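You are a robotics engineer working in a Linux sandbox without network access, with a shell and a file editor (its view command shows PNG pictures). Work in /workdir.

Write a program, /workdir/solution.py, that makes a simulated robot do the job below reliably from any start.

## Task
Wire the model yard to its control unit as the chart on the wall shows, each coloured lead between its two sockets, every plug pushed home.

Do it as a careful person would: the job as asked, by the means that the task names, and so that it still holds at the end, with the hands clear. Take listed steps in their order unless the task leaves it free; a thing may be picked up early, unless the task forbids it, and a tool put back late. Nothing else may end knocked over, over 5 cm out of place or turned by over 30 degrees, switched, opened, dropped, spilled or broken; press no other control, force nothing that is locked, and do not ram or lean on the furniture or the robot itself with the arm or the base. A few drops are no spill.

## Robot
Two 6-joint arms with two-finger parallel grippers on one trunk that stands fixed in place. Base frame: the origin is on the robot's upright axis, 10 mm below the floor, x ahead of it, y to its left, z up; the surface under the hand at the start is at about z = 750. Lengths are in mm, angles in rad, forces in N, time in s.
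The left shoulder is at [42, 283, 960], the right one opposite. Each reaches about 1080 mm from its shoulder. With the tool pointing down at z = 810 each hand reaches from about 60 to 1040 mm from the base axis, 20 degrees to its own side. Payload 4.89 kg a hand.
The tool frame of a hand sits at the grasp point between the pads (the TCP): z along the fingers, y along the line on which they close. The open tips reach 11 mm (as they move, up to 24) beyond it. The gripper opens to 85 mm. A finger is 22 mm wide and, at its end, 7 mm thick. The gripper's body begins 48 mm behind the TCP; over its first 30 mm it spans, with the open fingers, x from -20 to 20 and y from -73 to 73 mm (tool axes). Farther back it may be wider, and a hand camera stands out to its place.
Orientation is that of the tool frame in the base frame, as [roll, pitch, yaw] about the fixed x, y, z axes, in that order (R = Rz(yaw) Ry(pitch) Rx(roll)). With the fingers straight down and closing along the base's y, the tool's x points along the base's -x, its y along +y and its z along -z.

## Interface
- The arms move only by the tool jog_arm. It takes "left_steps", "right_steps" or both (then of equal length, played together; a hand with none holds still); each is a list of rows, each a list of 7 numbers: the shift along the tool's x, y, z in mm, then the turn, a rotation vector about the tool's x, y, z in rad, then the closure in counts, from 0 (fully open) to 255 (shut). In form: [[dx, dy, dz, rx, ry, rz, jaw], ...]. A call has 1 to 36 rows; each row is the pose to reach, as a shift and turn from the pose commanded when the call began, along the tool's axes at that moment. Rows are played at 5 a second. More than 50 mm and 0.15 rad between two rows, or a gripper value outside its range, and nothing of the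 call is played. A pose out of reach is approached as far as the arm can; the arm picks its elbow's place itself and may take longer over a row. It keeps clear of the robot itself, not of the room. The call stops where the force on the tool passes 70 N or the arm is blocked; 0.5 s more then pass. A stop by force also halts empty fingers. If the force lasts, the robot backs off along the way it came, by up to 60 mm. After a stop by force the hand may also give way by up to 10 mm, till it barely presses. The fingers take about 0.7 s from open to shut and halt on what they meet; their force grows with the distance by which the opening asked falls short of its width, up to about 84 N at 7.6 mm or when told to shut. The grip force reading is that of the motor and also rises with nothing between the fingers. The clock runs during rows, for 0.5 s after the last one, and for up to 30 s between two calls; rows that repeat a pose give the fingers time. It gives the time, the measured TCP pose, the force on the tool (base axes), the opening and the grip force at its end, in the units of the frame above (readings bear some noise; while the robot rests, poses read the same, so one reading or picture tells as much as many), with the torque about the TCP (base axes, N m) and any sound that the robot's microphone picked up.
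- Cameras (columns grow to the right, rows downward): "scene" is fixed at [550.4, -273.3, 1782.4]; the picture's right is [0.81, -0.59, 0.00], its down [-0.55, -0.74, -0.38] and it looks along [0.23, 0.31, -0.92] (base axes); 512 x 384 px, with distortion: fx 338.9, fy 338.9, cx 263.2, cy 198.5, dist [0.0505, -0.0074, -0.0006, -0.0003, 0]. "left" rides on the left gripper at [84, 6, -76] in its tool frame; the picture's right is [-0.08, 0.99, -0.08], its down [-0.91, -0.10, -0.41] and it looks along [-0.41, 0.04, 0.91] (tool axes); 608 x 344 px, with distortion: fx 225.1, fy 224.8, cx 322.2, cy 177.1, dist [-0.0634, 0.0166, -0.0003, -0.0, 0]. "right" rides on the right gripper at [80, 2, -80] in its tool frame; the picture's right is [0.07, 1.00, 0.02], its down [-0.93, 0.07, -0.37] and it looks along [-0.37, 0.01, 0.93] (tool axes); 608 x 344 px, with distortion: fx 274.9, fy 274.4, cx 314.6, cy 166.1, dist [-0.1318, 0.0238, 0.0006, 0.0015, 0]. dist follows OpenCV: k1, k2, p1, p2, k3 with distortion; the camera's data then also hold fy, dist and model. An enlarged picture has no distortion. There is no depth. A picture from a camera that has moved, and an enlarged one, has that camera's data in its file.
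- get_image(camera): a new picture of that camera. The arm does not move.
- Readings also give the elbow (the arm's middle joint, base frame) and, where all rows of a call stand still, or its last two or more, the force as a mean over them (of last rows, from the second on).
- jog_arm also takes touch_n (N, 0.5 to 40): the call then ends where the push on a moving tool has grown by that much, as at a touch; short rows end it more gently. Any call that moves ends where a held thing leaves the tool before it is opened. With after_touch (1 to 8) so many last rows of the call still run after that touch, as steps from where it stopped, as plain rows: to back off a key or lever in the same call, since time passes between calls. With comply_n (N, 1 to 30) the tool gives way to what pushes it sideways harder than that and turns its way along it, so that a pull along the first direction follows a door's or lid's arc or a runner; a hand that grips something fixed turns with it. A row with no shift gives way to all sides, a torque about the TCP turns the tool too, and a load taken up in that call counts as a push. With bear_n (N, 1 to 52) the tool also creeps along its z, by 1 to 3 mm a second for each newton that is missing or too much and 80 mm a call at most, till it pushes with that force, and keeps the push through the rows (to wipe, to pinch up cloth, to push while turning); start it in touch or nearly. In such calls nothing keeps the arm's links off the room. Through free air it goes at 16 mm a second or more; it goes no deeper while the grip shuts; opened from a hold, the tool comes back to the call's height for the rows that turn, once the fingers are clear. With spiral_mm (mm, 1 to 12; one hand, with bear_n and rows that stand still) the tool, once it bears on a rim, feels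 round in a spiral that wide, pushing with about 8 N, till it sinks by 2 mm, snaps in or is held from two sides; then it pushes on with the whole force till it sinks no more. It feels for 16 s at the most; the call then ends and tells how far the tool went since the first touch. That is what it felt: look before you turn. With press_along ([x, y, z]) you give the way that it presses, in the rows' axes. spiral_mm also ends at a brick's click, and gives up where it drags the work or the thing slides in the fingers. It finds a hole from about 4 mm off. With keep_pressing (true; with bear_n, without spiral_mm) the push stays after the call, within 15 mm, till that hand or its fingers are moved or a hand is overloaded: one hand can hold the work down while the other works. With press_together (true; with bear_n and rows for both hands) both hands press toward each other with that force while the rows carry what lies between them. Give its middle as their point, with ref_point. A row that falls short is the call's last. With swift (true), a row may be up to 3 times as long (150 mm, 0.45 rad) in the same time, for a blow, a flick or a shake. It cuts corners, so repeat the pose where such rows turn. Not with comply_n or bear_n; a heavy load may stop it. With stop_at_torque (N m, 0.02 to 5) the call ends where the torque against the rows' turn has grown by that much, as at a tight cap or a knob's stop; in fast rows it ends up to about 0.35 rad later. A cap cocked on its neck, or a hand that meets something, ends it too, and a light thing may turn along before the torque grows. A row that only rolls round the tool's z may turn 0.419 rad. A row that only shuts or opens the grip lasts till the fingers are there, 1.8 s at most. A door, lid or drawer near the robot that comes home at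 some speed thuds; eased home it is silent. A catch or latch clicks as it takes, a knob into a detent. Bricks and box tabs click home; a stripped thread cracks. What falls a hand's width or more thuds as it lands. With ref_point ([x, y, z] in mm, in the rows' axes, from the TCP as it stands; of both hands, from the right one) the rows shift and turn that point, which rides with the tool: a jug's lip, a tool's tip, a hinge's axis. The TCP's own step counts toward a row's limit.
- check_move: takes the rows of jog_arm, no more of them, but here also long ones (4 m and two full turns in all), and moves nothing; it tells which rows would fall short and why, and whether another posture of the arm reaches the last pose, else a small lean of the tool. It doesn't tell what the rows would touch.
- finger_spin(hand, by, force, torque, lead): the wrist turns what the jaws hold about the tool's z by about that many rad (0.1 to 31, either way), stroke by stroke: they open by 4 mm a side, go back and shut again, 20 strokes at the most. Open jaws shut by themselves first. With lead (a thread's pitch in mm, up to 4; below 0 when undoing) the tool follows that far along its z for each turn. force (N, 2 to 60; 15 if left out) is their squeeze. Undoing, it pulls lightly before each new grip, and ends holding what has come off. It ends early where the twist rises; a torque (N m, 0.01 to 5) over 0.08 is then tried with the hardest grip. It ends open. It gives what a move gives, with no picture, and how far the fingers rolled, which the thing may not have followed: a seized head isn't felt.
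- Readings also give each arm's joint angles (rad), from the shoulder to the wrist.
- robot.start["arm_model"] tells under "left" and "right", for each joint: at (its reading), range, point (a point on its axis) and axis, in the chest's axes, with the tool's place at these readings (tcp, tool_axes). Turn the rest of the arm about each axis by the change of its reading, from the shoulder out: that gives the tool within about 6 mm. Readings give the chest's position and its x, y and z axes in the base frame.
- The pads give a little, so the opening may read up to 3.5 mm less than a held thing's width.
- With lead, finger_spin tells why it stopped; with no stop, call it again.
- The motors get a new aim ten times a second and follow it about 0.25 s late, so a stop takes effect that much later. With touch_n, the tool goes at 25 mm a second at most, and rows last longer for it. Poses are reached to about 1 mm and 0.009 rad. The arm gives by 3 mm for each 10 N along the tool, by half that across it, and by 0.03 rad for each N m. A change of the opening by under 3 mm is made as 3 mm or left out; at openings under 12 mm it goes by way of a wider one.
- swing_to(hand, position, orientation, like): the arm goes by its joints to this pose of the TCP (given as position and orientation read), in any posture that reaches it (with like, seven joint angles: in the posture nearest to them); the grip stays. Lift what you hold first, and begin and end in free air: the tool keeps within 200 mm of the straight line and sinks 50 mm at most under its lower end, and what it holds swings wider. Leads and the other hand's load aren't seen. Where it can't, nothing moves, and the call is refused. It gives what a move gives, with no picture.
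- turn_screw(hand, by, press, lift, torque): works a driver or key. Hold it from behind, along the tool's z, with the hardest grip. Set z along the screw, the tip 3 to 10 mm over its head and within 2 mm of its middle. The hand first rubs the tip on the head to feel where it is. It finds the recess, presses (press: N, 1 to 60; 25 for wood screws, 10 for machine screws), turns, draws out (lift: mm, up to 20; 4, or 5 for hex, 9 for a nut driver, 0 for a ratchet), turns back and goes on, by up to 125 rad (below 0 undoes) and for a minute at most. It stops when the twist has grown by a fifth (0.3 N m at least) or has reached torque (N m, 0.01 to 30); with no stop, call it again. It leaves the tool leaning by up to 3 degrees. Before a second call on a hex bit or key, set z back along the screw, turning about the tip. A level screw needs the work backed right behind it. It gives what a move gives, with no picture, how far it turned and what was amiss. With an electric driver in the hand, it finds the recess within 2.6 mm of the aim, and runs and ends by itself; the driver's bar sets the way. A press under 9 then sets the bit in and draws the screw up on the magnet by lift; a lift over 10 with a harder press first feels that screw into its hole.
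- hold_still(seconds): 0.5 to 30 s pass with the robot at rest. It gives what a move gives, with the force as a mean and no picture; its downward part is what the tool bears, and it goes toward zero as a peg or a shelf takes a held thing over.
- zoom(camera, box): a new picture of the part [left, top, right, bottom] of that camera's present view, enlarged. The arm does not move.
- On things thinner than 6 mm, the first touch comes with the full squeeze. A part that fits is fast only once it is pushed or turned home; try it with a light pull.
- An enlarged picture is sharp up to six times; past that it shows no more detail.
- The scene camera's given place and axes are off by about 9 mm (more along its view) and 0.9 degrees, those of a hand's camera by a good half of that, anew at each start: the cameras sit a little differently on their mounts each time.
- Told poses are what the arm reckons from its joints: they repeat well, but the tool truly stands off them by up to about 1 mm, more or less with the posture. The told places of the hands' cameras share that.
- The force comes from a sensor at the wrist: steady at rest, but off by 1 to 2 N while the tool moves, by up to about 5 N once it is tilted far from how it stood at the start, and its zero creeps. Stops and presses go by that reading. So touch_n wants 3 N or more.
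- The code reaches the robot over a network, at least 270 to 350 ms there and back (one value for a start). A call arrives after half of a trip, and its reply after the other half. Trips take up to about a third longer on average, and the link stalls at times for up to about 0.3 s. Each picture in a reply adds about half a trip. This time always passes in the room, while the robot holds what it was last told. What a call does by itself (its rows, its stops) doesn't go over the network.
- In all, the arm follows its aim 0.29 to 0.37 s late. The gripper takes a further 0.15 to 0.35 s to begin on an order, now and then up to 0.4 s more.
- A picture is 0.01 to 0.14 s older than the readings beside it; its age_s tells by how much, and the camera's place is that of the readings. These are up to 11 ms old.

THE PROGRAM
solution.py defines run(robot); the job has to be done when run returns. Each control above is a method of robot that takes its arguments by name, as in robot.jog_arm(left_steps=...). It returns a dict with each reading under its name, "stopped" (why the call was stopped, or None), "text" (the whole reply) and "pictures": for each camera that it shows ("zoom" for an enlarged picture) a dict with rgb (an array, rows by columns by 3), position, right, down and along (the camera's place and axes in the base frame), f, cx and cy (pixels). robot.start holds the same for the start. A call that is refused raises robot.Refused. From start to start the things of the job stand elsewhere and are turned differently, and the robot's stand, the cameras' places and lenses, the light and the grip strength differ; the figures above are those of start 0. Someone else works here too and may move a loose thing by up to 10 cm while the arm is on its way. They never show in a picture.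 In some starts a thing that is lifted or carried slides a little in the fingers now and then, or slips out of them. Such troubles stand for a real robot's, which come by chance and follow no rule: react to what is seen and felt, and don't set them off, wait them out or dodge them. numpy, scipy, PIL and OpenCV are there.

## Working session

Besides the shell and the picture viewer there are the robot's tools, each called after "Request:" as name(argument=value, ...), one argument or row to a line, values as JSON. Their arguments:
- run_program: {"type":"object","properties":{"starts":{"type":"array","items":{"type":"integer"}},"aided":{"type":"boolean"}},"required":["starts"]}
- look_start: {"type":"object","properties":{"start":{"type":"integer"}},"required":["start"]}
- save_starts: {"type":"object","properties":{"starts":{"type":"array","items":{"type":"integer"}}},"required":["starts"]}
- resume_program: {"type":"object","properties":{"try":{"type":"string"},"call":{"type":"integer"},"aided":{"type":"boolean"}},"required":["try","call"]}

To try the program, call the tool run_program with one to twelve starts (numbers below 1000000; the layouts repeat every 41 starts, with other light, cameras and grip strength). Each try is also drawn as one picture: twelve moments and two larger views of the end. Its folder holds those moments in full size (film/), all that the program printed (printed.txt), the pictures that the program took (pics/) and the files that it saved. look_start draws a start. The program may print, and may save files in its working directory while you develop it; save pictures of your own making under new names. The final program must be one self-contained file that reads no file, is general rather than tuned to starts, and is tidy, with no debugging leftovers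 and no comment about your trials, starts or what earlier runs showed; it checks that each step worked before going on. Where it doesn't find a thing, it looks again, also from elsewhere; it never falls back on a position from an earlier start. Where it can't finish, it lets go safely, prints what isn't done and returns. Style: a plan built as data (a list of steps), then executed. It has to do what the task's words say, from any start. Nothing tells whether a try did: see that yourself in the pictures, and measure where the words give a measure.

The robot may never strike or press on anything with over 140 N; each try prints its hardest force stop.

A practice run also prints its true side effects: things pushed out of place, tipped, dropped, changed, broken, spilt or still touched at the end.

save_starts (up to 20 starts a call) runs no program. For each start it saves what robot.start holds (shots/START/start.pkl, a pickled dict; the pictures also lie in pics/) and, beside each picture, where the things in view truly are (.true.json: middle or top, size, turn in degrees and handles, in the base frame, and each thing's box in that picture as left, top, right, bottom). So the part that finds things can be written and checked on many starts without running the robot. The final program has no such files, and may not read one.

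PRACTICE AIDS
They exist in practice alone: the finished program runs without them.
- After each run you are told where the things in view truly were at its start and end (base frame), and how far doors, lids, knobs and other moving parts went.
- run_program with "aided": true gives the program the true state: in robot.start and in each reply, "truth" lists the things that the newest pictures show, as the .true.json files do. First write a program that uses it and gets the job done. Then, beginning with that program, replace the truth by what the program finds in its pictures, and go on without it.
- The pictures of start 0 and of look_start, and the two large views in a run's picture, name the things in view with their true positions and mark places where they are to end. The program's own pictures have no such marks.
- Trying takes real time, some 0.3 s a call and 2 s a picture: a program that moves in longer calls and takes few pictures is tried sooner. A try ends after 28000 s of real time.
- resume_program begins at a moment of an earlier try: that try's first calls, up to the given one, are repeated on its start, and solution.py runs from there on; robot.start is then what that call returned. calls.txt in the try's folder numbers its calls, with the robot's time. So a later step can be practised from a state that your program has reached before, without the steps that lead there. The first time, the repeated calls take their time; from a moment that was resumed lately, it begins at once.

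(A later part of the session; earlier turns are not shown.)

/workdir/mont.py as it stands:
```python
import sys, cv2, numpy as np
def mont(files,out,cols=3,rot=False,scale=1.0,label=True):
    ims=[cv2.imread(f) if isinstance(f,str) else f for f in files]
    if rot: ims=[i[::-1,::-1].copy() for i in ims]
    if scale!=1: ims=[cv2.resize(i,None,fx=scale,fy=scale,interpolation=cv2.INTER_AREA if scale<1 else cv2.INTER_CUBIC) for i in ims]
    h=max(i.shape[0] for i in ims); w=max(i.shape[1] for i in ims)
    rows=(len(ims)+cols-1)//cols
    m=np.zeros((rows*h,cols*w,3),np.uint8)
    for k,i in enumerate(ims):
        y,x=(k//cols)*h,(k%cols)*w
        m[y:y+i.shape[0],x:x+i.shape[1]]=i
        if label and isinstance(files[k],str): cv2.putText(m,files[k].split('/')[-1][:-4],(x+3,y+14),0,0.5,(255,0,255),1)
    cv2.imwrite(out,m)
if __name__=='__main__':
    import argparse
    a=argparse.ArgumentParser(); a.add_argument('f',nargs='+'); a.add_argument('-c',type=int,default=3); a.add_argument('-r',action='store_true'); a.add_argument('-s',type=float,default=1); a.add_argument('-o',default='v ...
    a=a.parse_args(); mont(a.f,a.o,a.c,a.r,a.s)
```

View /workdir/view/m.png

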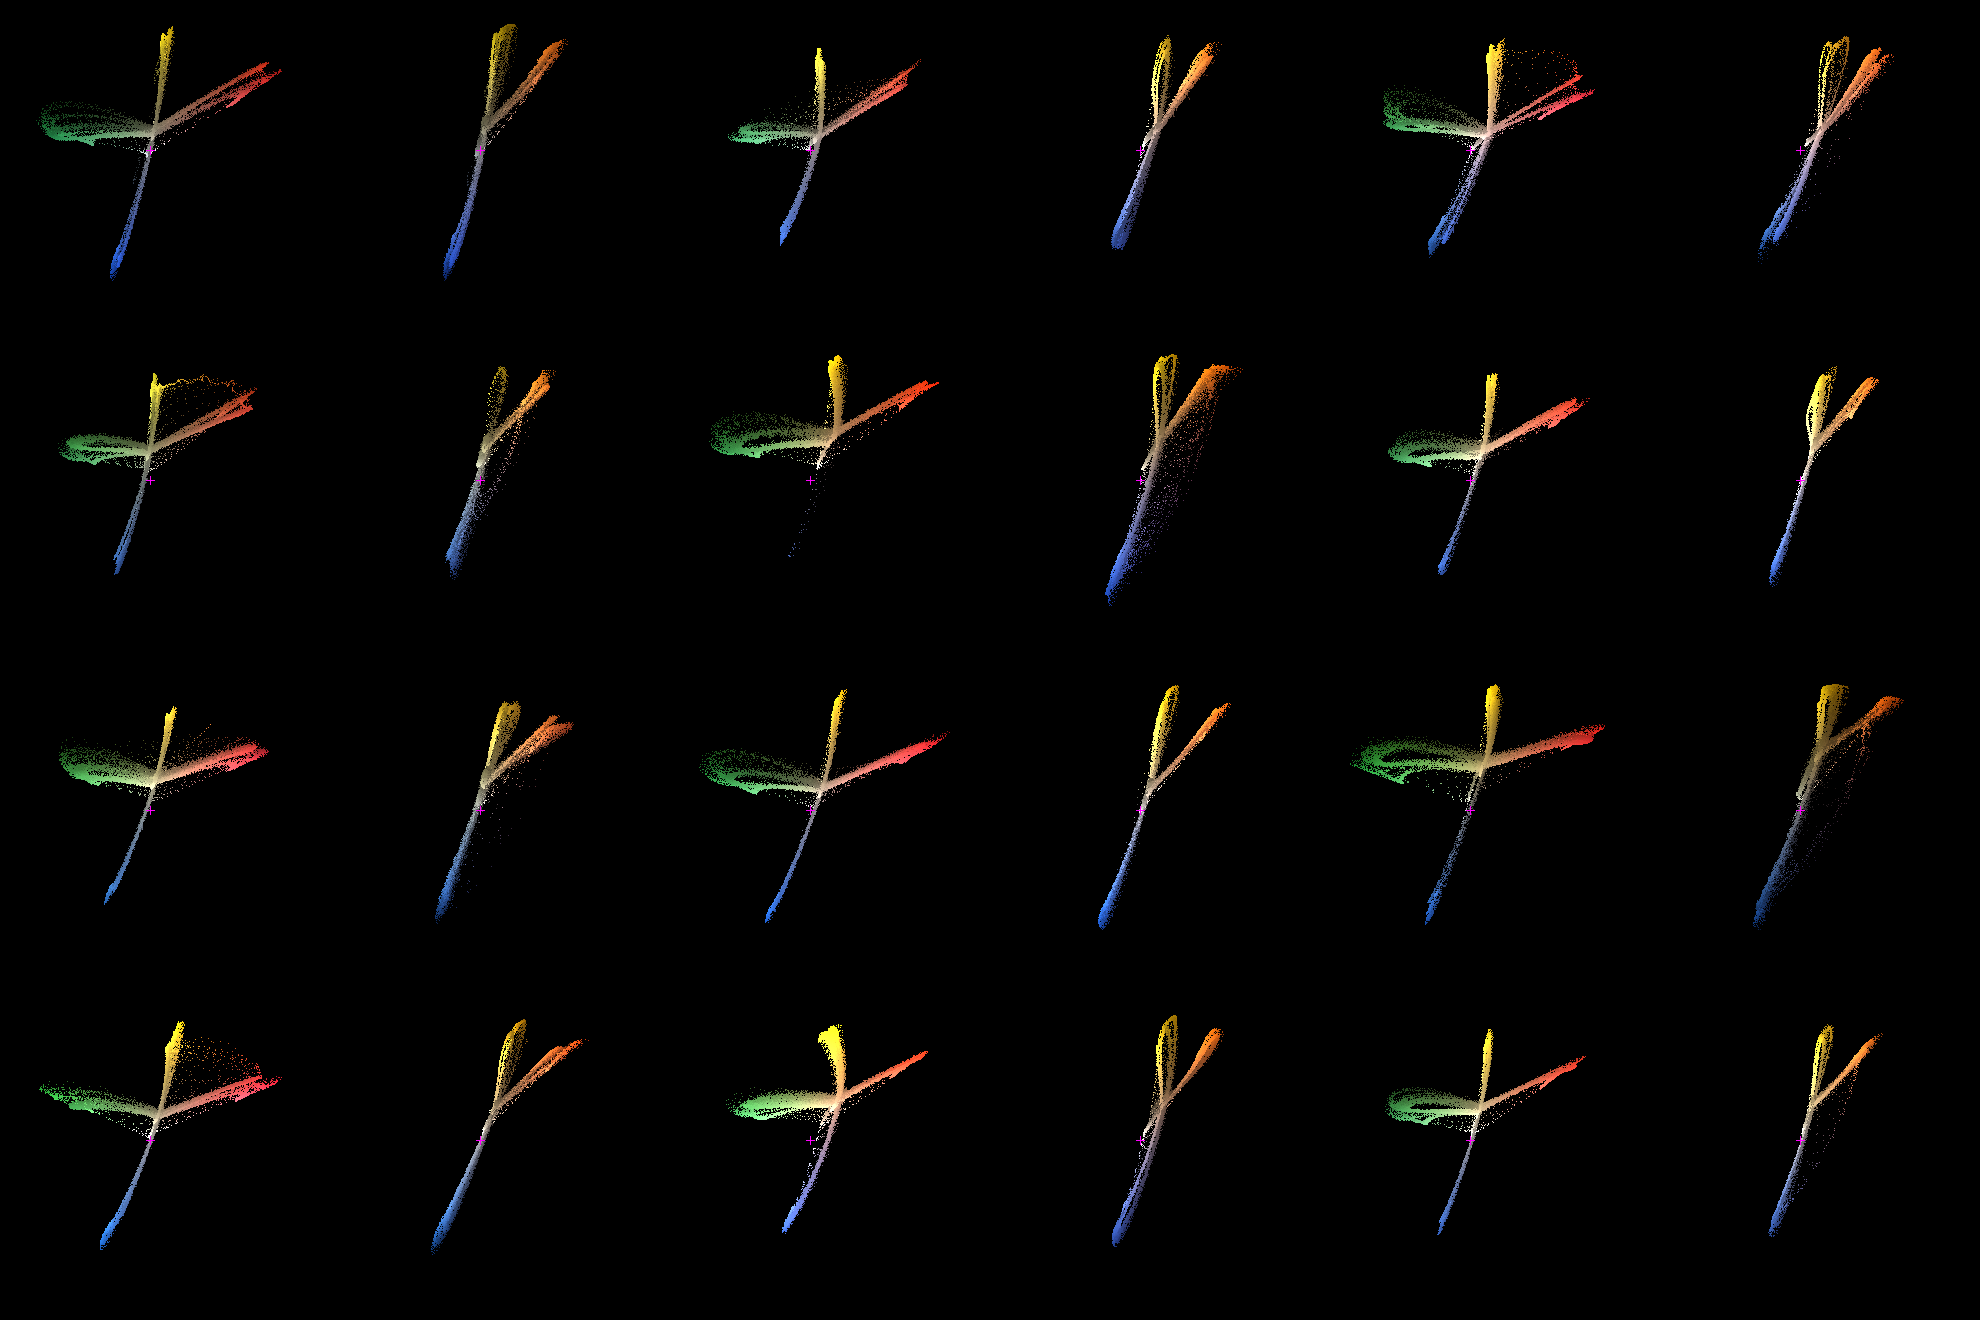

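```bash
cd /workdir && ls -la . src runs | head -100 && cat src/a_base.py
```

```text
.:
total 132
drwxr-xr-x  8 agent agent  4096 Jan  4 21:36 .
drwxr-xr-x 22 root  root   4096 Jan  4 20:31 ..
-rw-r--r--  1 agent agent 22286 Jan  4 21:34 S7.py
-rw-r--r--  1 agent agent 24982 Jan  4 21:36 _lib.py
-rw-r--r--  1 agent agent  1372 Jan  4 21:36 dev.py
-rw-r--r--  1 agent agent  1211 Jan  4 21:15 devcam.py
-rw-r--r--  1 agent agent  1062 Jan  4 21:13 mont.py
drwxr-xr-x  2 agent agent  4096 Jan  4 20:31 pics
drwxr-xr-x 30 agent agent  4096 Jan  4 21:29 runs
drwxr-xr-x 14 agent agent  4096 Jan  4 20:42 shots
-rw-r--r--  1 agent agent 22286 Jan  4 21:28 solution.py
drwxr-xr-x  2 agent agent  4096 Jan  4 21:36 src
drwxr-xr-x  3 agent agent  4096 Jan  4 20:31 start0
-rw-r--r--  1 agent agent   893 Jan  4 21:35 t_col.py
-rw-r--r--  1 agent agent  1048 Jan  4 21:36 t_lay.py
-rw-r--r--  1 agent agent  1948 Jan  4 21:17 t_ring.py
drwxr-xr-x  2 agent agent  4096 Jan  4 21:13 view

runs:
total 120
drwxr-xr-x 30 agent agent 4096 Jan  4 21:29 .
drwxr-xr-x  8 agent agent 4096 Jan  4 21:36 ..
drwxr-xr-x  3 agent agent 4096 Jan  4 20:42 002_start1
drwxr-xr-x  4 agent agent 4096 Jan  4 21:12 003_start0
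drwxr-xr-x  4 agent agent 4096 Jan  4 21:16 004_start0
drwxr-xr-x  4 agent agent 4096 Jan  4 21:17 004_start1
drwxr-xr-x  4 agent agent 4096 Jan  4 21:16 004_start10
drwxr-xr-x  4 agent agent 4096 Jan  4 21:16 004_start11
drwxr-xr-x  4 agent agent 4096 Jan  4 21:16 004_start2
drwxr-xr-x  4 agent agent 4096 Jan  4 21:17 004_start3
drwxr-xr-x  4 agent agent 4096 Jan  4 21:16 004_start4
drwxr-xr-x  4 agent agent 4096 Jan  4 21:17 004_start5
drwxr-xr-x  4 agent agent 4096 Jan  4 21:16 004_start6
drwxr-xr-x  4 agent agent 4096 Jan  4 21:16 004_start7
drwxr-xr-x  4 agent agent 4096 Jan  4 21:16 004_start8
drwxr-xr-x  4 agent agent 4096 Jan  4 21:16 004_start9
drwxr-xr-x  4 agent agent 4096 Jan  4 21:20 005_start0
drwxr-xr-x  4 agent agent 4096 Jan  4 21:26 006_start0
drwxr-xr-x  4 agent agent 4096 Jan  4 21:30 007_start0
drwxr-xr-x  4 agent agent 4096 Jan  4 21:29 007_start1
drwxr-xr-x  4 agent agent 4096 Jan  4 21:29 007_start10
drwxr-xr-x  4 agent agent 4096 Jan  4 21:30 007_start11
drwxr-xr-x  4 agent agent 4096 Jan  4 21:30 007_start2
drwxr-xr-x  4 agent agent 4096 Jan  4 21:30 007_start3
drwxr-xr-x  4 agent agent 4096 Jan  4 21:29 007_start4
drwxr-xr-x  4 agent agent 4096 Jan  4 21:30 007_start5
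drwxr-xr-x  4 agent agent 4096 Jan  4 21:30 007_start6
drwxr-xr-x  4 agent agent 4096 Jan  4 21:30 007_start7
drwxr-xr-x  4 agent agent 4096 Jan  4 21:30 007_start8
drwxr-xr-x  4 agent agent 4096 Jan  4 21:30 007_start9

src:
total 64
drwxr-xr-x 2 agent agent  4096 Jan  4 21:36 .
drwxr-xr-x 8 agent agent  4096 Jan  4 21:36 ..
-rw-r--r-- 1 agent agent 12049 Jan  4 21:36 a_base.py
-rw-r--r-- 1 agent agent  5103 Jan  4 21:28 b_yard.py
-rw-r--r-- 1 agent agent  7830 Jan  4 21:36 d_leads.py
-rw-r--r-- 1 agent agent  5538 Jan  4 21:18 x_exp1.py
-rw-r--r-- 1 agent agent  2607 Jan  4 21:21 x_exp2.py
-rw-r--r-- 1 agent agent  4973 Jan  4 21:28 x_exp3.py
-rw-r--r-- 1 agent agent  2400 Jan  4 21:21 x_job0.py
-rw-r--r-- 1 agent agent  1108 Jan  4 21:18 z_dev.py
"""Wires the model yard to its control unit as the chart on the wall shows."""
from dataclasses import dataclass
from itertools import permutations

import cv2
import numpy as np
from scipy import ndimage
from scipy.optimize import least_squares, linear_sum_assignment, minimize
from scipy.spatial import cKDTree
from scipy.spatial.transform import Rotation

HANDS = {"left": 1, "right": -1}                # which way each hand's side lies
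UP = np.array([0.0, 0.0, 1.0])
FINGERS_DOWN = np.diag([-1.0, 1.0, -1.0])
OPEN, SHUT = 85.0, 0.0                          # openings, mm
UNSEEN, TABLE = -2, -1                          # labels of pixels that show no lead


class Trouble(Exception):
    """A step did not work."""


# ---------------------------------------------------------------- geometry

def unit(v):
    return v / np.linalg.norm(v, axis=-1, keepdims=True)


def wrap(angle):
    return (angle + np.pi) % (2 * np.pi) - np.pi


def heading(yaw):
    return np.array([np.cos(yaw), np.sin(yaw), 0.0])


def turn(yaw, pitch=0.0, roll=0.0):
    """Axes (forward, left, up) of a thing with this heading and its nose raised by pitch."""
    return Rotation.from_euler("ZYX", [yaw, -pitch, roll]).as_matrix()


def angles_of(axes):
    yaw, down, roll = Rotation.from_matrix(axes).as_euler("ZYX")
    return np.array([yaw, -down, roll])


def pose(point, yaw=0.0, pitch=0.0, roll=0.0):
    """A hand's pose. With all angles 0 the fingers point down and the camera looks ahead."""
    return np.array([*point, yaw, pitch, roll], float)


def raised(at, height):
    return np.array([at[0], at[1], height, *at[3:]])


def other(hand):
    return "right" if hand == "left" else "left"


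def meet(origins, rays):
    """The point nearest to all the rays."""
    across = [np.eye(3) - np.outer(r, r) for r in rays]
    return np.linalg.solve(sum(across), sum(a @ o for a, o in zip(across, origins)))


class View:
    """A picture with its camera; fix is the camera's mounting error (shift, turn)."""

    def __init__(self, shot, fix=np.zeros(6)):
        told = np.array([shot["right"], shot["down"], shot["along"]], float).T
        self.shot, self.rgb = shot, shot["rgb"]
        self.origin = np.array(shot["position"], float) + told @ fix[:3]
        self.axes = told @ Rotation.from_rotvec(fix[3:]).as_matrix()
        self.lens = np.array([[shot["f"], 0, shot["cx"]],
                              [0, shot.get("fy", shot["f"]), shot["cy"]], [0, 0, 1.0]])
        self.dist = np.array(shot.get("dist", np.zeros(5)), float)
        self.size = np.array(self.rgb.shape[1::-1])
        self.hidden = np.zeros(self.rgb.shape[:2], bool)

    def project(self, points):
        q = (np.asarray(points, float) - self.origin) @ self.axes
        depth = np.maximum(q[..., 2], 1e-3)
        x, y = np.clip(q[..., 0] / depth, -9, 9), np.clip(q[..., 1] / depth, -9, 9)
        k1, k2, p1, p2, _ = self.dist
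        r2 = np.minimum(x * x + y * y, 4.0)
        bend = 1 + k1 * r2 + k2 * r2 * r2
        u = x * bend + 2 * p1 * x * y + p2 * (r2 + 2 * x * x)
        v = y * bend + 2 * p2 * x * y + p1 * (r2 + 2 * y * y)
        return np.stack([u, v], -1) * np.diag(self.lens)[:2] + self.lens[:2, 2]

    def rays(self, pixels):
        flat = cv2.undistortPoints(np.array(pixels, float).reshape(-1, 1, 2), self.lens, self.dist)
        return unit(np.c_[flat[:, 0], np.ones(len(flat))] @ self.axes.T)

    def on_plane(self, pixels, point, normal):
        rays = self.rays(pixels)
        return self.origin + rays * ((point - self.origin) @ normal / (rays @ normal))[:, None]

    def shows(self, points, margin=0):
        pixels = self.project(points)
        return np.all((pixels >= margin) & (pixels <= self.size - 1 - margin), -1)

    def sample(self, cells):
        """What the picture shows at a grid of points."""
        pixels = self.project(cells).astype(np.float32)
        return cv2.remap(self.rgb, pixels[..., 0], pixels[..., 1], cv2.INTER_LINEAR).astype(np.float32)

    def labels_at(self, points, labels):
        pixels = np.clip(np.rint(self.project(points)), -1, self.size).astype(int) + 1
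        return np.pad(labels, 1, constant_values=UNSEEN)[pixels[..., 1], pixels[..., 0]]

    def hide_fingers(self, at, opening):
        """Marks what the fingers of a hand at this pose cover."""
        mask = np.zeros(self.hidden.shape, np.uint8)
        for sections in (((-25, 12, 13), (15, 14, 26)), ((10, 14, 26), (45, 20, 75))):
            corners = [[a * deep, b * (wide + opening / 2), high] for high, deep, wide in sections
                       for a in (-1, 1) for b in (-1, 1)]
            pixels = self.project(at[:3] + corners @ turn(*at[3:]).T)
            cv2.fillConvexPoly(mask, cv2.convexHull(pixels.astype(np.int32)), 1)
        self.hidden = mask > 0
        return self


def grid(origin, down, rows, right, columns):
    return origin + np.asarray(rows)[:, None, None] * down + np.asarray(columns)[None, :, None] * right


# ---------------------------------------------------------------- the robot

class Arm:
    """Where an arm's wrist stands for a pose of its hand."""

    def __init__(self, model, chest, side):
        base, _, _, elbow, wrist, offset, flange = np.array(model["point"], float)
        axes, tcp = np.array(model["axis"], float), np.array(model["tcp"], float)
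        self.base, self.side = base + chest, side
        self.span = sum(np.linalg.norm(np.cross(link, axes[1])) for link in (elbow - base, wrist - elbow))
        self.inset = abs((offset - base) @ axes[1])
        self.setback = abs((flange - offset) @ axes[5])
        self.length = abs((tcp - offset) @ axes[6])
        self.twist = model["range"][-1][1]

    def wrist(self, at):
        """The forearm's end and the last joint's angle."""
        forward, _, up = turn(*at[3:]).T
        knuckle = at[:3] + self.length * up
        way = (knuckle - self.base)[:2]
        plane = np.arctan2(way[1], way[0]) + self.side * np.arcsin(min(1.0, self.inset / np.linalg.norm(way)))
        left = heading(plane + np.pi / 2)
        ahead = unit(np.cross(left, up))
        twist = np.arctan2(np.cross(ahead, forward) @ up, ahead @ forward)
        twist += 2 * np.pi * np.round((at[3] - plane - twist) / (2 * np.pi))
        return knuckle - self.setback * ahead + self.side * self.inset * left, twist

    def reaches(self, at):
        wrist, twist = self.wrist(at)
        return 0.3 < np.linalg.norm(wrist - self.base) / self.span < 0.975 and abs(twist) < self.twist - 0.07


class Rig:
    """Moves the hands by poses in the base frame and takes corrected pictures."""

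    def __init__(self, robot):
        self.robot, self.reading, self.sounds = robot, robot.start, []
        self.arms = {hand: Arm(robot.start["arm_model"][hand], np.array(robot.start["chest position"]), side)
                     for hand, side in HANDS.items()}
        self.opening = {hand: OPEN for hand in HANDS}
        self.aim = {hand: np.zeros(6) for hand in HANDS}
        self.aim = {hand: self.at(hand) for hand in HANDS}
        self.fix = {hand: np.zeros(6) for hand in HANDS}
        self.first = {hand: (robot.start["pictures"].get(hand) or self.shot(hand), self.at(hand))
                      for hand in HANDS}

    def at(self, hand):
        tool = Rotation.from_euler("xyz", self.reading[hand + "_orientation"]).as_matrix()
        yaw, pitch, roll = angles_of(tool @ FINGERS_DOWN)
        return pose(self.reading[hand + "_position"], self.aim[hand][3] + wrap(yaw - self.aim[hand][3]), pitch, roll)

    def width(self, hand):
        return self.reading[hand + "_grip_width"]

    def force(self, hand):
        return np.array(self.reading.get(hand + "_mean force", self.reading[hand + "_ft_force"]))

    def rows(self, hand, poses):
        aim = self.aim[hand]
        tool = turn(*aim[3:]) @ FINGERS_DOWN
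        jaw = float(np.clip(255 * (1 - self.opening[hand] / OPEN), 0, 255))
        return [[*map(float, tool.T @ (p[:3] - aim[:3])),
                 *map(float, Rotation.from_matrix(tool.T @ turn(*p[3:]) @ FINGERS_DOWN).as_rotvec()), jaw]
                for p in poses]

    def play(self, poses, **options):
        """Plays {hand: poses}; gives the reason if the call was stopped."""
        steps = {hand + "_steps": self.rows(hand, rows) for hand, rows in poses.items()}
        self.reading = self.robot.jog_arm(**steps, **options)
        self.sounds.append(str(self.reading.get("heard", "")))
        for hand, rows in poses.items():
            self.aim[hand] = rows[-1]
            if self.reading["stopped"] or np.linalg.norm(self.at(hand)[:3] - rows[-1][:3]) > 9:
                self.aim[hand] = self.at(hand)
        return self.reading["stopped"]

    def path(self, hand, goals, step):
        poses, last = [], self.aim[hand]
        for goal in goals:
            count = int(max(np.linalg.norm(goal[:3] - last[:3]) / step,
                            np.linalg.norm(goal[3:] - last[3:]) / 0.12)) + 1
            poses += [last + (goal - last) * (k + 1) / count for k in range(count)]
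            last = goal
        return poses

    def move_all(self, goals, step=40.0, **options):
        """Takes each hand through its goals on straight lines; gives the reason if stopped."""
        paths = {hand: self.path(hand, way, step) for hand, way in goals.items()}
        count = max(map(len, paths.values()))
        for start in range(0, count, 24):
            part = range(start, min(start + 24, count))
            stopped = self.play({hand: [way[min(k, len(way) - 1)] for k in part] for hand, way in paths.items()},
                                **options)
            if stopped:
                return stopped
        return None

    def move(self, hand, *goals, opening=None, **options):
        if opening is not None:
            self.opening[hand] = opening
        return self.move_all({hand: goals}, **options)

    def settle(self, hand, goal):
        """Takes out what a free hand still stands off its goal."""
        for _ in range(3):
            if np.linalg.norm(self.at(hand)[:3] - goal[:3]) < 0.45:
                break
            self.aim[hand] = pose(self.at(hand)[:3], *self.aim[hand][3:])
            self.play({hand: [goal]})

    def grip(self, hand, opening):
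        self.opening[hand] = opening
        self.play({hand: [self.aim[hand]] * 2})
        return self.width(hand)

    def shot(self, camera):
        return self.robot.get_image(camera=camera)["pictures"][camera]

    def camera(self, hand, at=None):
        """The hand's camera as it stands with the hand at this pose (its picture is stale)."""
        shot, then = self.first[hand]
        at = self.at(hand) if at is None else at
        since = turn(*at[3:]) @ turn(*then[3:]).T
        moved = {key: since @ shot[key] for key in ("right", "down", "along")}
        moved["position"] = at[:3] + since @ (shot["position"] - then[:3])
        return View({**shot, **moved}, self.fix[hand])

    def zoom(self, hand, box):
        reply = self.robot.zoom(camera=hand, box=[int(edge) for edge in box])
        return View(reply["pictures"]["zoom"], self.fix[hand]).hide_fingers(self.at(hand), self.width(hand))

    def look(self, hand, points=None, margin=6):
        """A new picture; with points, enlarged around them."""
        if points is None:
            return View(self.shot(hand), self.fix[hand])
        camera = self.camera(hand)
        pixels = camera.project(points).reshape(-1, 2)
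        low = np.clip(pixels.min(0) - margin, 0, camera.size - 40)
        return self.zoom(hand, [*low, *np.clip(pixels.max(0) + margin, low + 40, camera.size)])

    def facing(self, hand, point, distance, yaw, slant):
        """The pose from which the camera looks straight at the point, slant (rad) ahead of straight down."""
        along = self.camera(hand, np.zeros(6)).axes[:, 2]
        pitch = slant - np.arctan2(along[0], -along[2])
        camera = self.camera(hand, pose(np.zeros(3), yaw, pitch))
        return pose(point - distance * camera.axes[:, 2] - camera.origin, yaw, pitch)
```

```bash
cd /workdir && cat src/b_yard.py src/x_exp3.py src/z_dev.py dev.py
```

```text
# ---------------------------------------------------------------- the sockets

ROW = np.array([6, 5, 4, 2.5, 1.5, 0.5, -0.5, -1.5, -2.5, -4, -5, -6])    # in pitches, from the left
CONTROL, YARD = range(3, 9), (0, 1, 2, 9, 10, 11)


def find_rings(rgb):
    """Middles of the light, elliptic rings with a dark hole."""
    grey = cv2.GaussianBlur(rgb.astype(np.float32).mean(2), (0, 0), 0.7)
    grey = cv2.resize(grey, None, fx=2, fy=2, interpolation=cv2.INTER_CUBIC)
    found = []
    for level in np.geomspace(28, 190, 16):
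        outlines, tree = cv2.findContours((grey > level).astype(np.uint8), cv2.RETR_CCOMP, cv2.CHAIN_APPROX_NONE)
        for outline, (_, _, child, parent) in zip(outlines, tree[0] if outlines else []):
            if parent >= 0 or child < 0 or tree[0][child][0] >= 0 or not 24 < len(outline) < 1500:
                continue
            disc, hole = cv2.moments(outline), cv2.moments(outlines[child])
            if not 0.02 * disc["m00"] < hole["m00"] < 0.5 * disc["m00"]:
                continue
            middle = np.array([disc["m10"], disc["m01"]]) / disc["m00"]
            spread = 4 * np.array([[disc["mu20"], disc["mu11"]], [disc["mu11"], disc["mu02"]]]) / disc["m00"]
            rounded = np.linalg.cholesky(np.linalg.inv(spread))
            uneven = np.linalg.norm((outline[:, 0] - middle) @ rounded, axis=1).std()
            offset = np.linalg.norm((np.array([hole["m10"], hole["m01"]]) / hole["m00"] - middle) @ rounded)
            if uneven < 0.05 and offset < 0.2:
                found.append([*((middle - 0.5) / 2), np.sqrt(disc["m00"] / np.pi) / 2])
    found, rings = np.array(found).reshape(-1, 3), []
    while len(found):
        same = np.linalg.norm(found[:, :2] - found[0, :2], axis=1) < found[0, 2] / 2
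        if same.sum() >= 3:
            rings.append(np.median(found[same, :2], 0))
        found = found[~same]
    return np.array(rings).reshape(-1, 2)


def number_rings(views):
    """Which socket each ring in these pictures (from one place) is: {socket: ray}."""
    rings = [(view, find_rings(view.rgb)) for view in views]
    rays = np.vstack([np.zeros((0, 3))] + [view.rays(pixels) for view, pixels in rings if len(pixels)])
    rays = rays[rays[:, 2] < -0.1]
    level = rays[:, :2] / -rays[:, 2:]
    best = {}
    for a, b in permutations(level, 2):
        if a[1] - b[1] < 0.03 or abs(a[0] - b[0]) > a[1] - b[1]:
            continue
        for first in range(len(ROW) - 3):
            pitch = (a - b) / (ROW[first] - ROW[first + 3])
            off = np.linalg.norm(a + np.outer(ROW - ROW[first], pitch)[:, None] - level, axis=2)
            hits = np.flatnonzero(off.min(1) < 0.17 * np.linalg.norm(pitch))
            if len(hits) > len(best):
                best = {k: rays[off[k].argmin()] for k in hits}
    return best if len(best) >= 8 else {}


@dataclass
class Yard:
    """The row of sockets, and the table in front of it."""
    sockets: np.ndarray

    def __post_init__(self):
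        step, self.middle = np.polyfit(ROW, self.sockets, 1)
        self.pitch = np.linalg.norm(step)
        self.yaw = np.arctan2(-step[0], step[1])
        self.inward, self.left = heading(self.yaw), heading(self.yaw + np.pi / 2)
        self.scale = self.pitch / 50.0
        self.table = self.middle[2] - 45.0 * self.scale

    def point(self, out, side, height):
        """The point that far out from the face, to the left of the middle, and over the table."""
        return raised(self.middle - out * self.inward + side * self.left, self.table + height)

    def out(self, point):
        return (self.middle - point[..., :3]) @ self.inward

    def side(self, point):
        return (point[..., :3] - self.middle) @ self.left


def sight_sockets(view, sockets, reach):
    """[(socket, pixel)] for the rings seen within reach (mm) of where they are expected."""
    sights = []
    for pixel in find_rings(view.rgb):
        off = np.linalg.norm(np.cross(sockets - view.origin, view.rays(pixel)[0]), axis=1)
        if off.min() < reach:
            sights.append((off.argmin(), pixel))
    return sights


def adjust(sockets, pictures):
    """Fits the sockets and the cameras' mounting errors to [(hand, shot, sights)]."""
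    def unpack(x):
        return x[12:].reshape(-1, 3), dict(zip(HANDS, x[:12].reshape(2, 6) * [1, 1, 1, 1e-3, 1e-3, 1e-3]))

    def misses(x):
        points, fix = unpack(x)
        result = []
        for hand, shot, sights in pictures:
            view, seen = View(shot, fix[hand]), points[[k for k, _ in sights]]
            mm = (seen - view.origin) @ view.axes[:, 2] / shot["f"]
            result.append((view.project(seen) - [pixel for _, pixel in sights]) * mm[:, None])
        return np.vstack(result).ravel()

    def residuals(x):
        points = unpack(x)[0]
        step, middle = np.polyfit(ROW, points, 1)
        return np.r_[misses(x), 0.02 * x[:12], 0.05 * (points - middle - np.outer(ROW, step)).ravel()]

    x = least_squares(residuals, np.r_[np.zeros(12), sockets.ravel()], loss="soft_l1", f_scale=0.4).x
    return *unpack(x), np.sqrt(np.mean(misses(x) ** 2))


class Job:
    def __init__(self, robot):
        self.rig = Rig(robot)
        self.yard = None

    def find_yard(self):
        rig = self.rig
        rig.opening = {hand: SHUT for hand in HANDS}
        for ahead, shift, pitch in ((560, -60, 0.55), (500, -60, 0.6), (620, -100, 0.55), (560, 20, 0.45)):
            rays, origins = [], []
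            rig.move_all({hand: [pose([ahead, shift + 190 * side, 1040], 0, pitch)] for hand, side in HANDS.items()})
            for hand in HANDS:
                views = [rig.zoom(hand, [left, 90, left + 280, 250]) for left in (50, 280)]
                rays.append(number_rings(views))
                origins.append(views[0].origin)
            both = sorted(set(rays[0]) & set(rays[1]))
            if len(both) >= 4:
                step, middle = np.polyfit(ROW[both], [meet(origins, [r[k] for r in rays]) for k in both], 1)
                self.yard = Yard(middle + np.outer(ROW, step))
                if 0.8 < self.yard.scale < 1.2:
                    DUMP['wall'] = {h: rig.shot(h) for h in HANDS}
                    return
        raise Trouble("the row of sockets was not found")

    def park(self, hand):
        self.rig.move(hand, pose([430, 330 if hand == "left" else -330, 1040]))

    def calibrate(self):
        rig, yard, pictures = self.rig, self.yard, []
        DUMP['labels'] = []
        for hand, side in HANDS.items():
            self.park(other(hand))
            for along, distance, yaw, slant in (
                    (4.5, 230, 0, 0.95), (3.5, 230, -0.7, 0.7), (4.0, 210, 0, 0.45), (2.5, 230, 0.7, 0.7),
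                    (1.0, 230, 0, 0.95), (1.0, 230, -0.7, 0.7), (2.0, 330, 0, 0.8)):
                target = yard.middle + side * along * yard.pitch * yard.left
                options = [rig.facing(hand, target, distance, yard.yaw + side * yaw, slant + more) for more in np.arange(0, 0.45, 0.05)]
                options = [at for at in options if rig.arms[hand].reaches(at)]
                if not options:
                    print('skip', hand, along, yaw); continue
                st = rig.move(hand, options[0])
                print(hand, rig.at(hand) - options[0], st, 'wrist side %.0f' % yard.side(rig.arms[hand].wrist(options[0])[0]), rig.arms[hand].wrist(options[0])[1], rig.reading[hand + '_joint angles'])
                view = rig.look(hand, yard.sockets[np.abs(ROW - side * along) <= distance / 90], 20)
                sights = sight_sockets(view, yard.sockets, 22)
                if sights:
                    pictures.append((hand, view.shot, sights))
                if slant == 0.95:
                    ks = np.flatnonzero(np.abs(ROW - side * (along + 0.5)) < 1.1)
                    DUMP['labels'].append((hand, ks, rig.look(hand, [yard.sockets[ks] + 28 * yard.left + 35 * UP, yard.sockets[ks] - 28 * yard.left], 15).shot))
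        sockets, fix, miss = adjust(yard.sockets, pictures)
        DUMP['cal'] = (yard.sockets, pictures)
        print('cal', [len(p[2]) for p in pictures], miss, fix)
        rig.fix.update(fix)
        self.yard = Yard(sockets)
        DUMP['fix'] = fix; DUMP['sockets'] = sockets


def main(robot):
    job = Job(robot); rig = job.rig
    job.find_yard(); job.calibrate(); yard = job.yard
    h = 'right'
    rig.move(h, rig.facing(h, yard.point(-270, -40, 280), 560, yard.yaw, 1.5), opening=OPEN)
    DUMP['chart'] = [rig.shot(h), rig.look(h, [yard.point(-270, 240, 60), yard.point(-270, -240, 330), yard.point(-270, -240, 60), yard.point(-270, 240, 330)]).shot]
    rig.opening[h] = SHUT
    DUMP['tiles'] = []
    for near, far, aim, slant in ((0, 260, 50, 0.4), (230, 490, 290, 0.1)):
        st = rig.move_all({hand: [rig.facing(hand, yard.point(aim, 210 * side, 0), 400, yard.yaw, slant)] for hand, side in HANDS.items()})
        print('tile', st, [rig.at(h) - rig.aim[h] for h in HANDS], [rig.arms[h].reaches(rig.aim[h]) for h in HANDS])
        for hand, side in HANDS.items():
            DUMP['tiles'].append((hand, rig.look(hand, [yard.point(o, s * side, 0) for o in (near, far) for s in (-25, 450)], 0).shot))
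    DUMP['touch'] = {}
    for h, side in HANDS.items():
        pts = np.array([c for t in robot.start['truth'] if 'corners' in t for c in t['corners']])
        cands = [yard.point(o, s * side, 0) for o in range(50, 110, 10) for s in range(150, 330, 10)]
        cands = [c for c in cands if rig.arms[h].reaches(pose(c + 60 * UP))] or [yard.point(450, 200 * side, 0)]
        c = max(cands, key=lambda c: np.linalg.norm(pts + 20 * yard.inward - c, axis=1).min() - 0.5 * yard.out(c))
        spot = pose(c + 60 * UP, yard.yaw)
        rig.move(h, raised(spot, yard.table + 100), raised(spot, yard.table + 30))
        f0 = rig.force(h)
        st = rig.move(h, raised(spot, yard.table + 15), step=0.7, touch_n=4)
        DUMP['touch'][h] = rig.at(h)[2] + 0.3 * (rig.force(h) - f0)[2]
        print('touch', h, rig.at(h)[2], rig.force(h) - f0, bool(st))
        rig.move(h, raised(spot, yard.table + 100))


import pickle, time, traceback
DUMP = {}
np.set_printoptions(precision=3, suppress=True, linewidth=200)


class Spy:
    def __init__(self, robot):
        self._r = robot; self.start = robot.start; self.Refused = robot.Refused; self.calls = []; self.last = robot.start

    def __getattr__(self, name):
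        def call(**kw):
            r = getattr(self._r, name)(**kw)
            if 'left_position' in r: self.last = r
            self.calls.append(dict(name=name, kw=kw, reply={k: v for k, v in r.items()}, state={k: v for k, v in self.last.items() if k not in ('pictures', 'truth', 'text')}, wall=time.time()))
            return r
        return call


def run(robot):
    spy = Spy(robot); DUMP['spy'] = spy
    try:
        main(spy)
    except Exception:
        print(traceback.format_exc())
    del DUMP['spy']
    DUMP['calls'] = spy.calls; DUMP['start'] = robot.start
    pickle.dump(DUMP, open('dump.pkl', 'wb'))
    open('log.txt', 'w').write('\n'.join(LOG))


LOG = []
def print(*a):
    LOG.append('[%d] ' % len(DUMP['spy'].calls if 'spy' in DUMP else []) + ' '.join(str(x) for x in a))
import pickle, numpy as np, cv2, os, sys, time, types
from mont import mont
np.set_printoptions(precision=2,suppress=True,linewidth=220)
S=types.ModuleType('S'); sys.modules['S']=S
_src=''.join(open('/workdir/src/'+f).read() for f in sorted(os.listdir('/workdir/src')) if f[0] in 'abcdefgh' and f.endswith('.py'))
open('/workdir/_lib.py','w').write(_src)
exec(compile(_src,'/workdir/_lib.py','exec'),S.__dict__)
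PAL=np.array([[60,60,60],[0,0,0],[0,0,255],[0,140,255],[0,255,255],[0,200,0],[255,80,0],[255,255,255]],np.uint8)
def paint(l): return PAL[l+2]
def load(name): return pickle.load(open(f'/workdir/runs/{name}/dump.pkl','rb'))
def at(state,h):
    from scipy.spatial.transform import Rotation
    return S.pose(state[h+'_position'],*S.angles_of(Rotation.from_euler('xyz',state[h+'_orientation']).as_matrix()@S.FINGERS_DOWN))
def view_of(d,k):
    "k: call number (1-based) or a shot"
    if not isinstance(k,int): k=[i+1 for i,c in enumerate(d['calls']) if any(p is k for p in c['reply'].get('pictures',{}).values())][0]
    c=d['calls'][k-1]; h=c['kw']['camera']; shot=list(c['reply']['pictures'].values())[0]
    if isinstance(shot['rgb'],bytes): shot=dict(shot,rgb=cv2.imdecode(np.frombuffer(shot['rgb'],np.uint8),1))
    v=S.View(shot,d['fix'][h]).hide_fingers(at(c['state'],h),c['state'][h+'_grip_width']); v.hand=h; v.truth=c['reply'].get('truth'); return v
```

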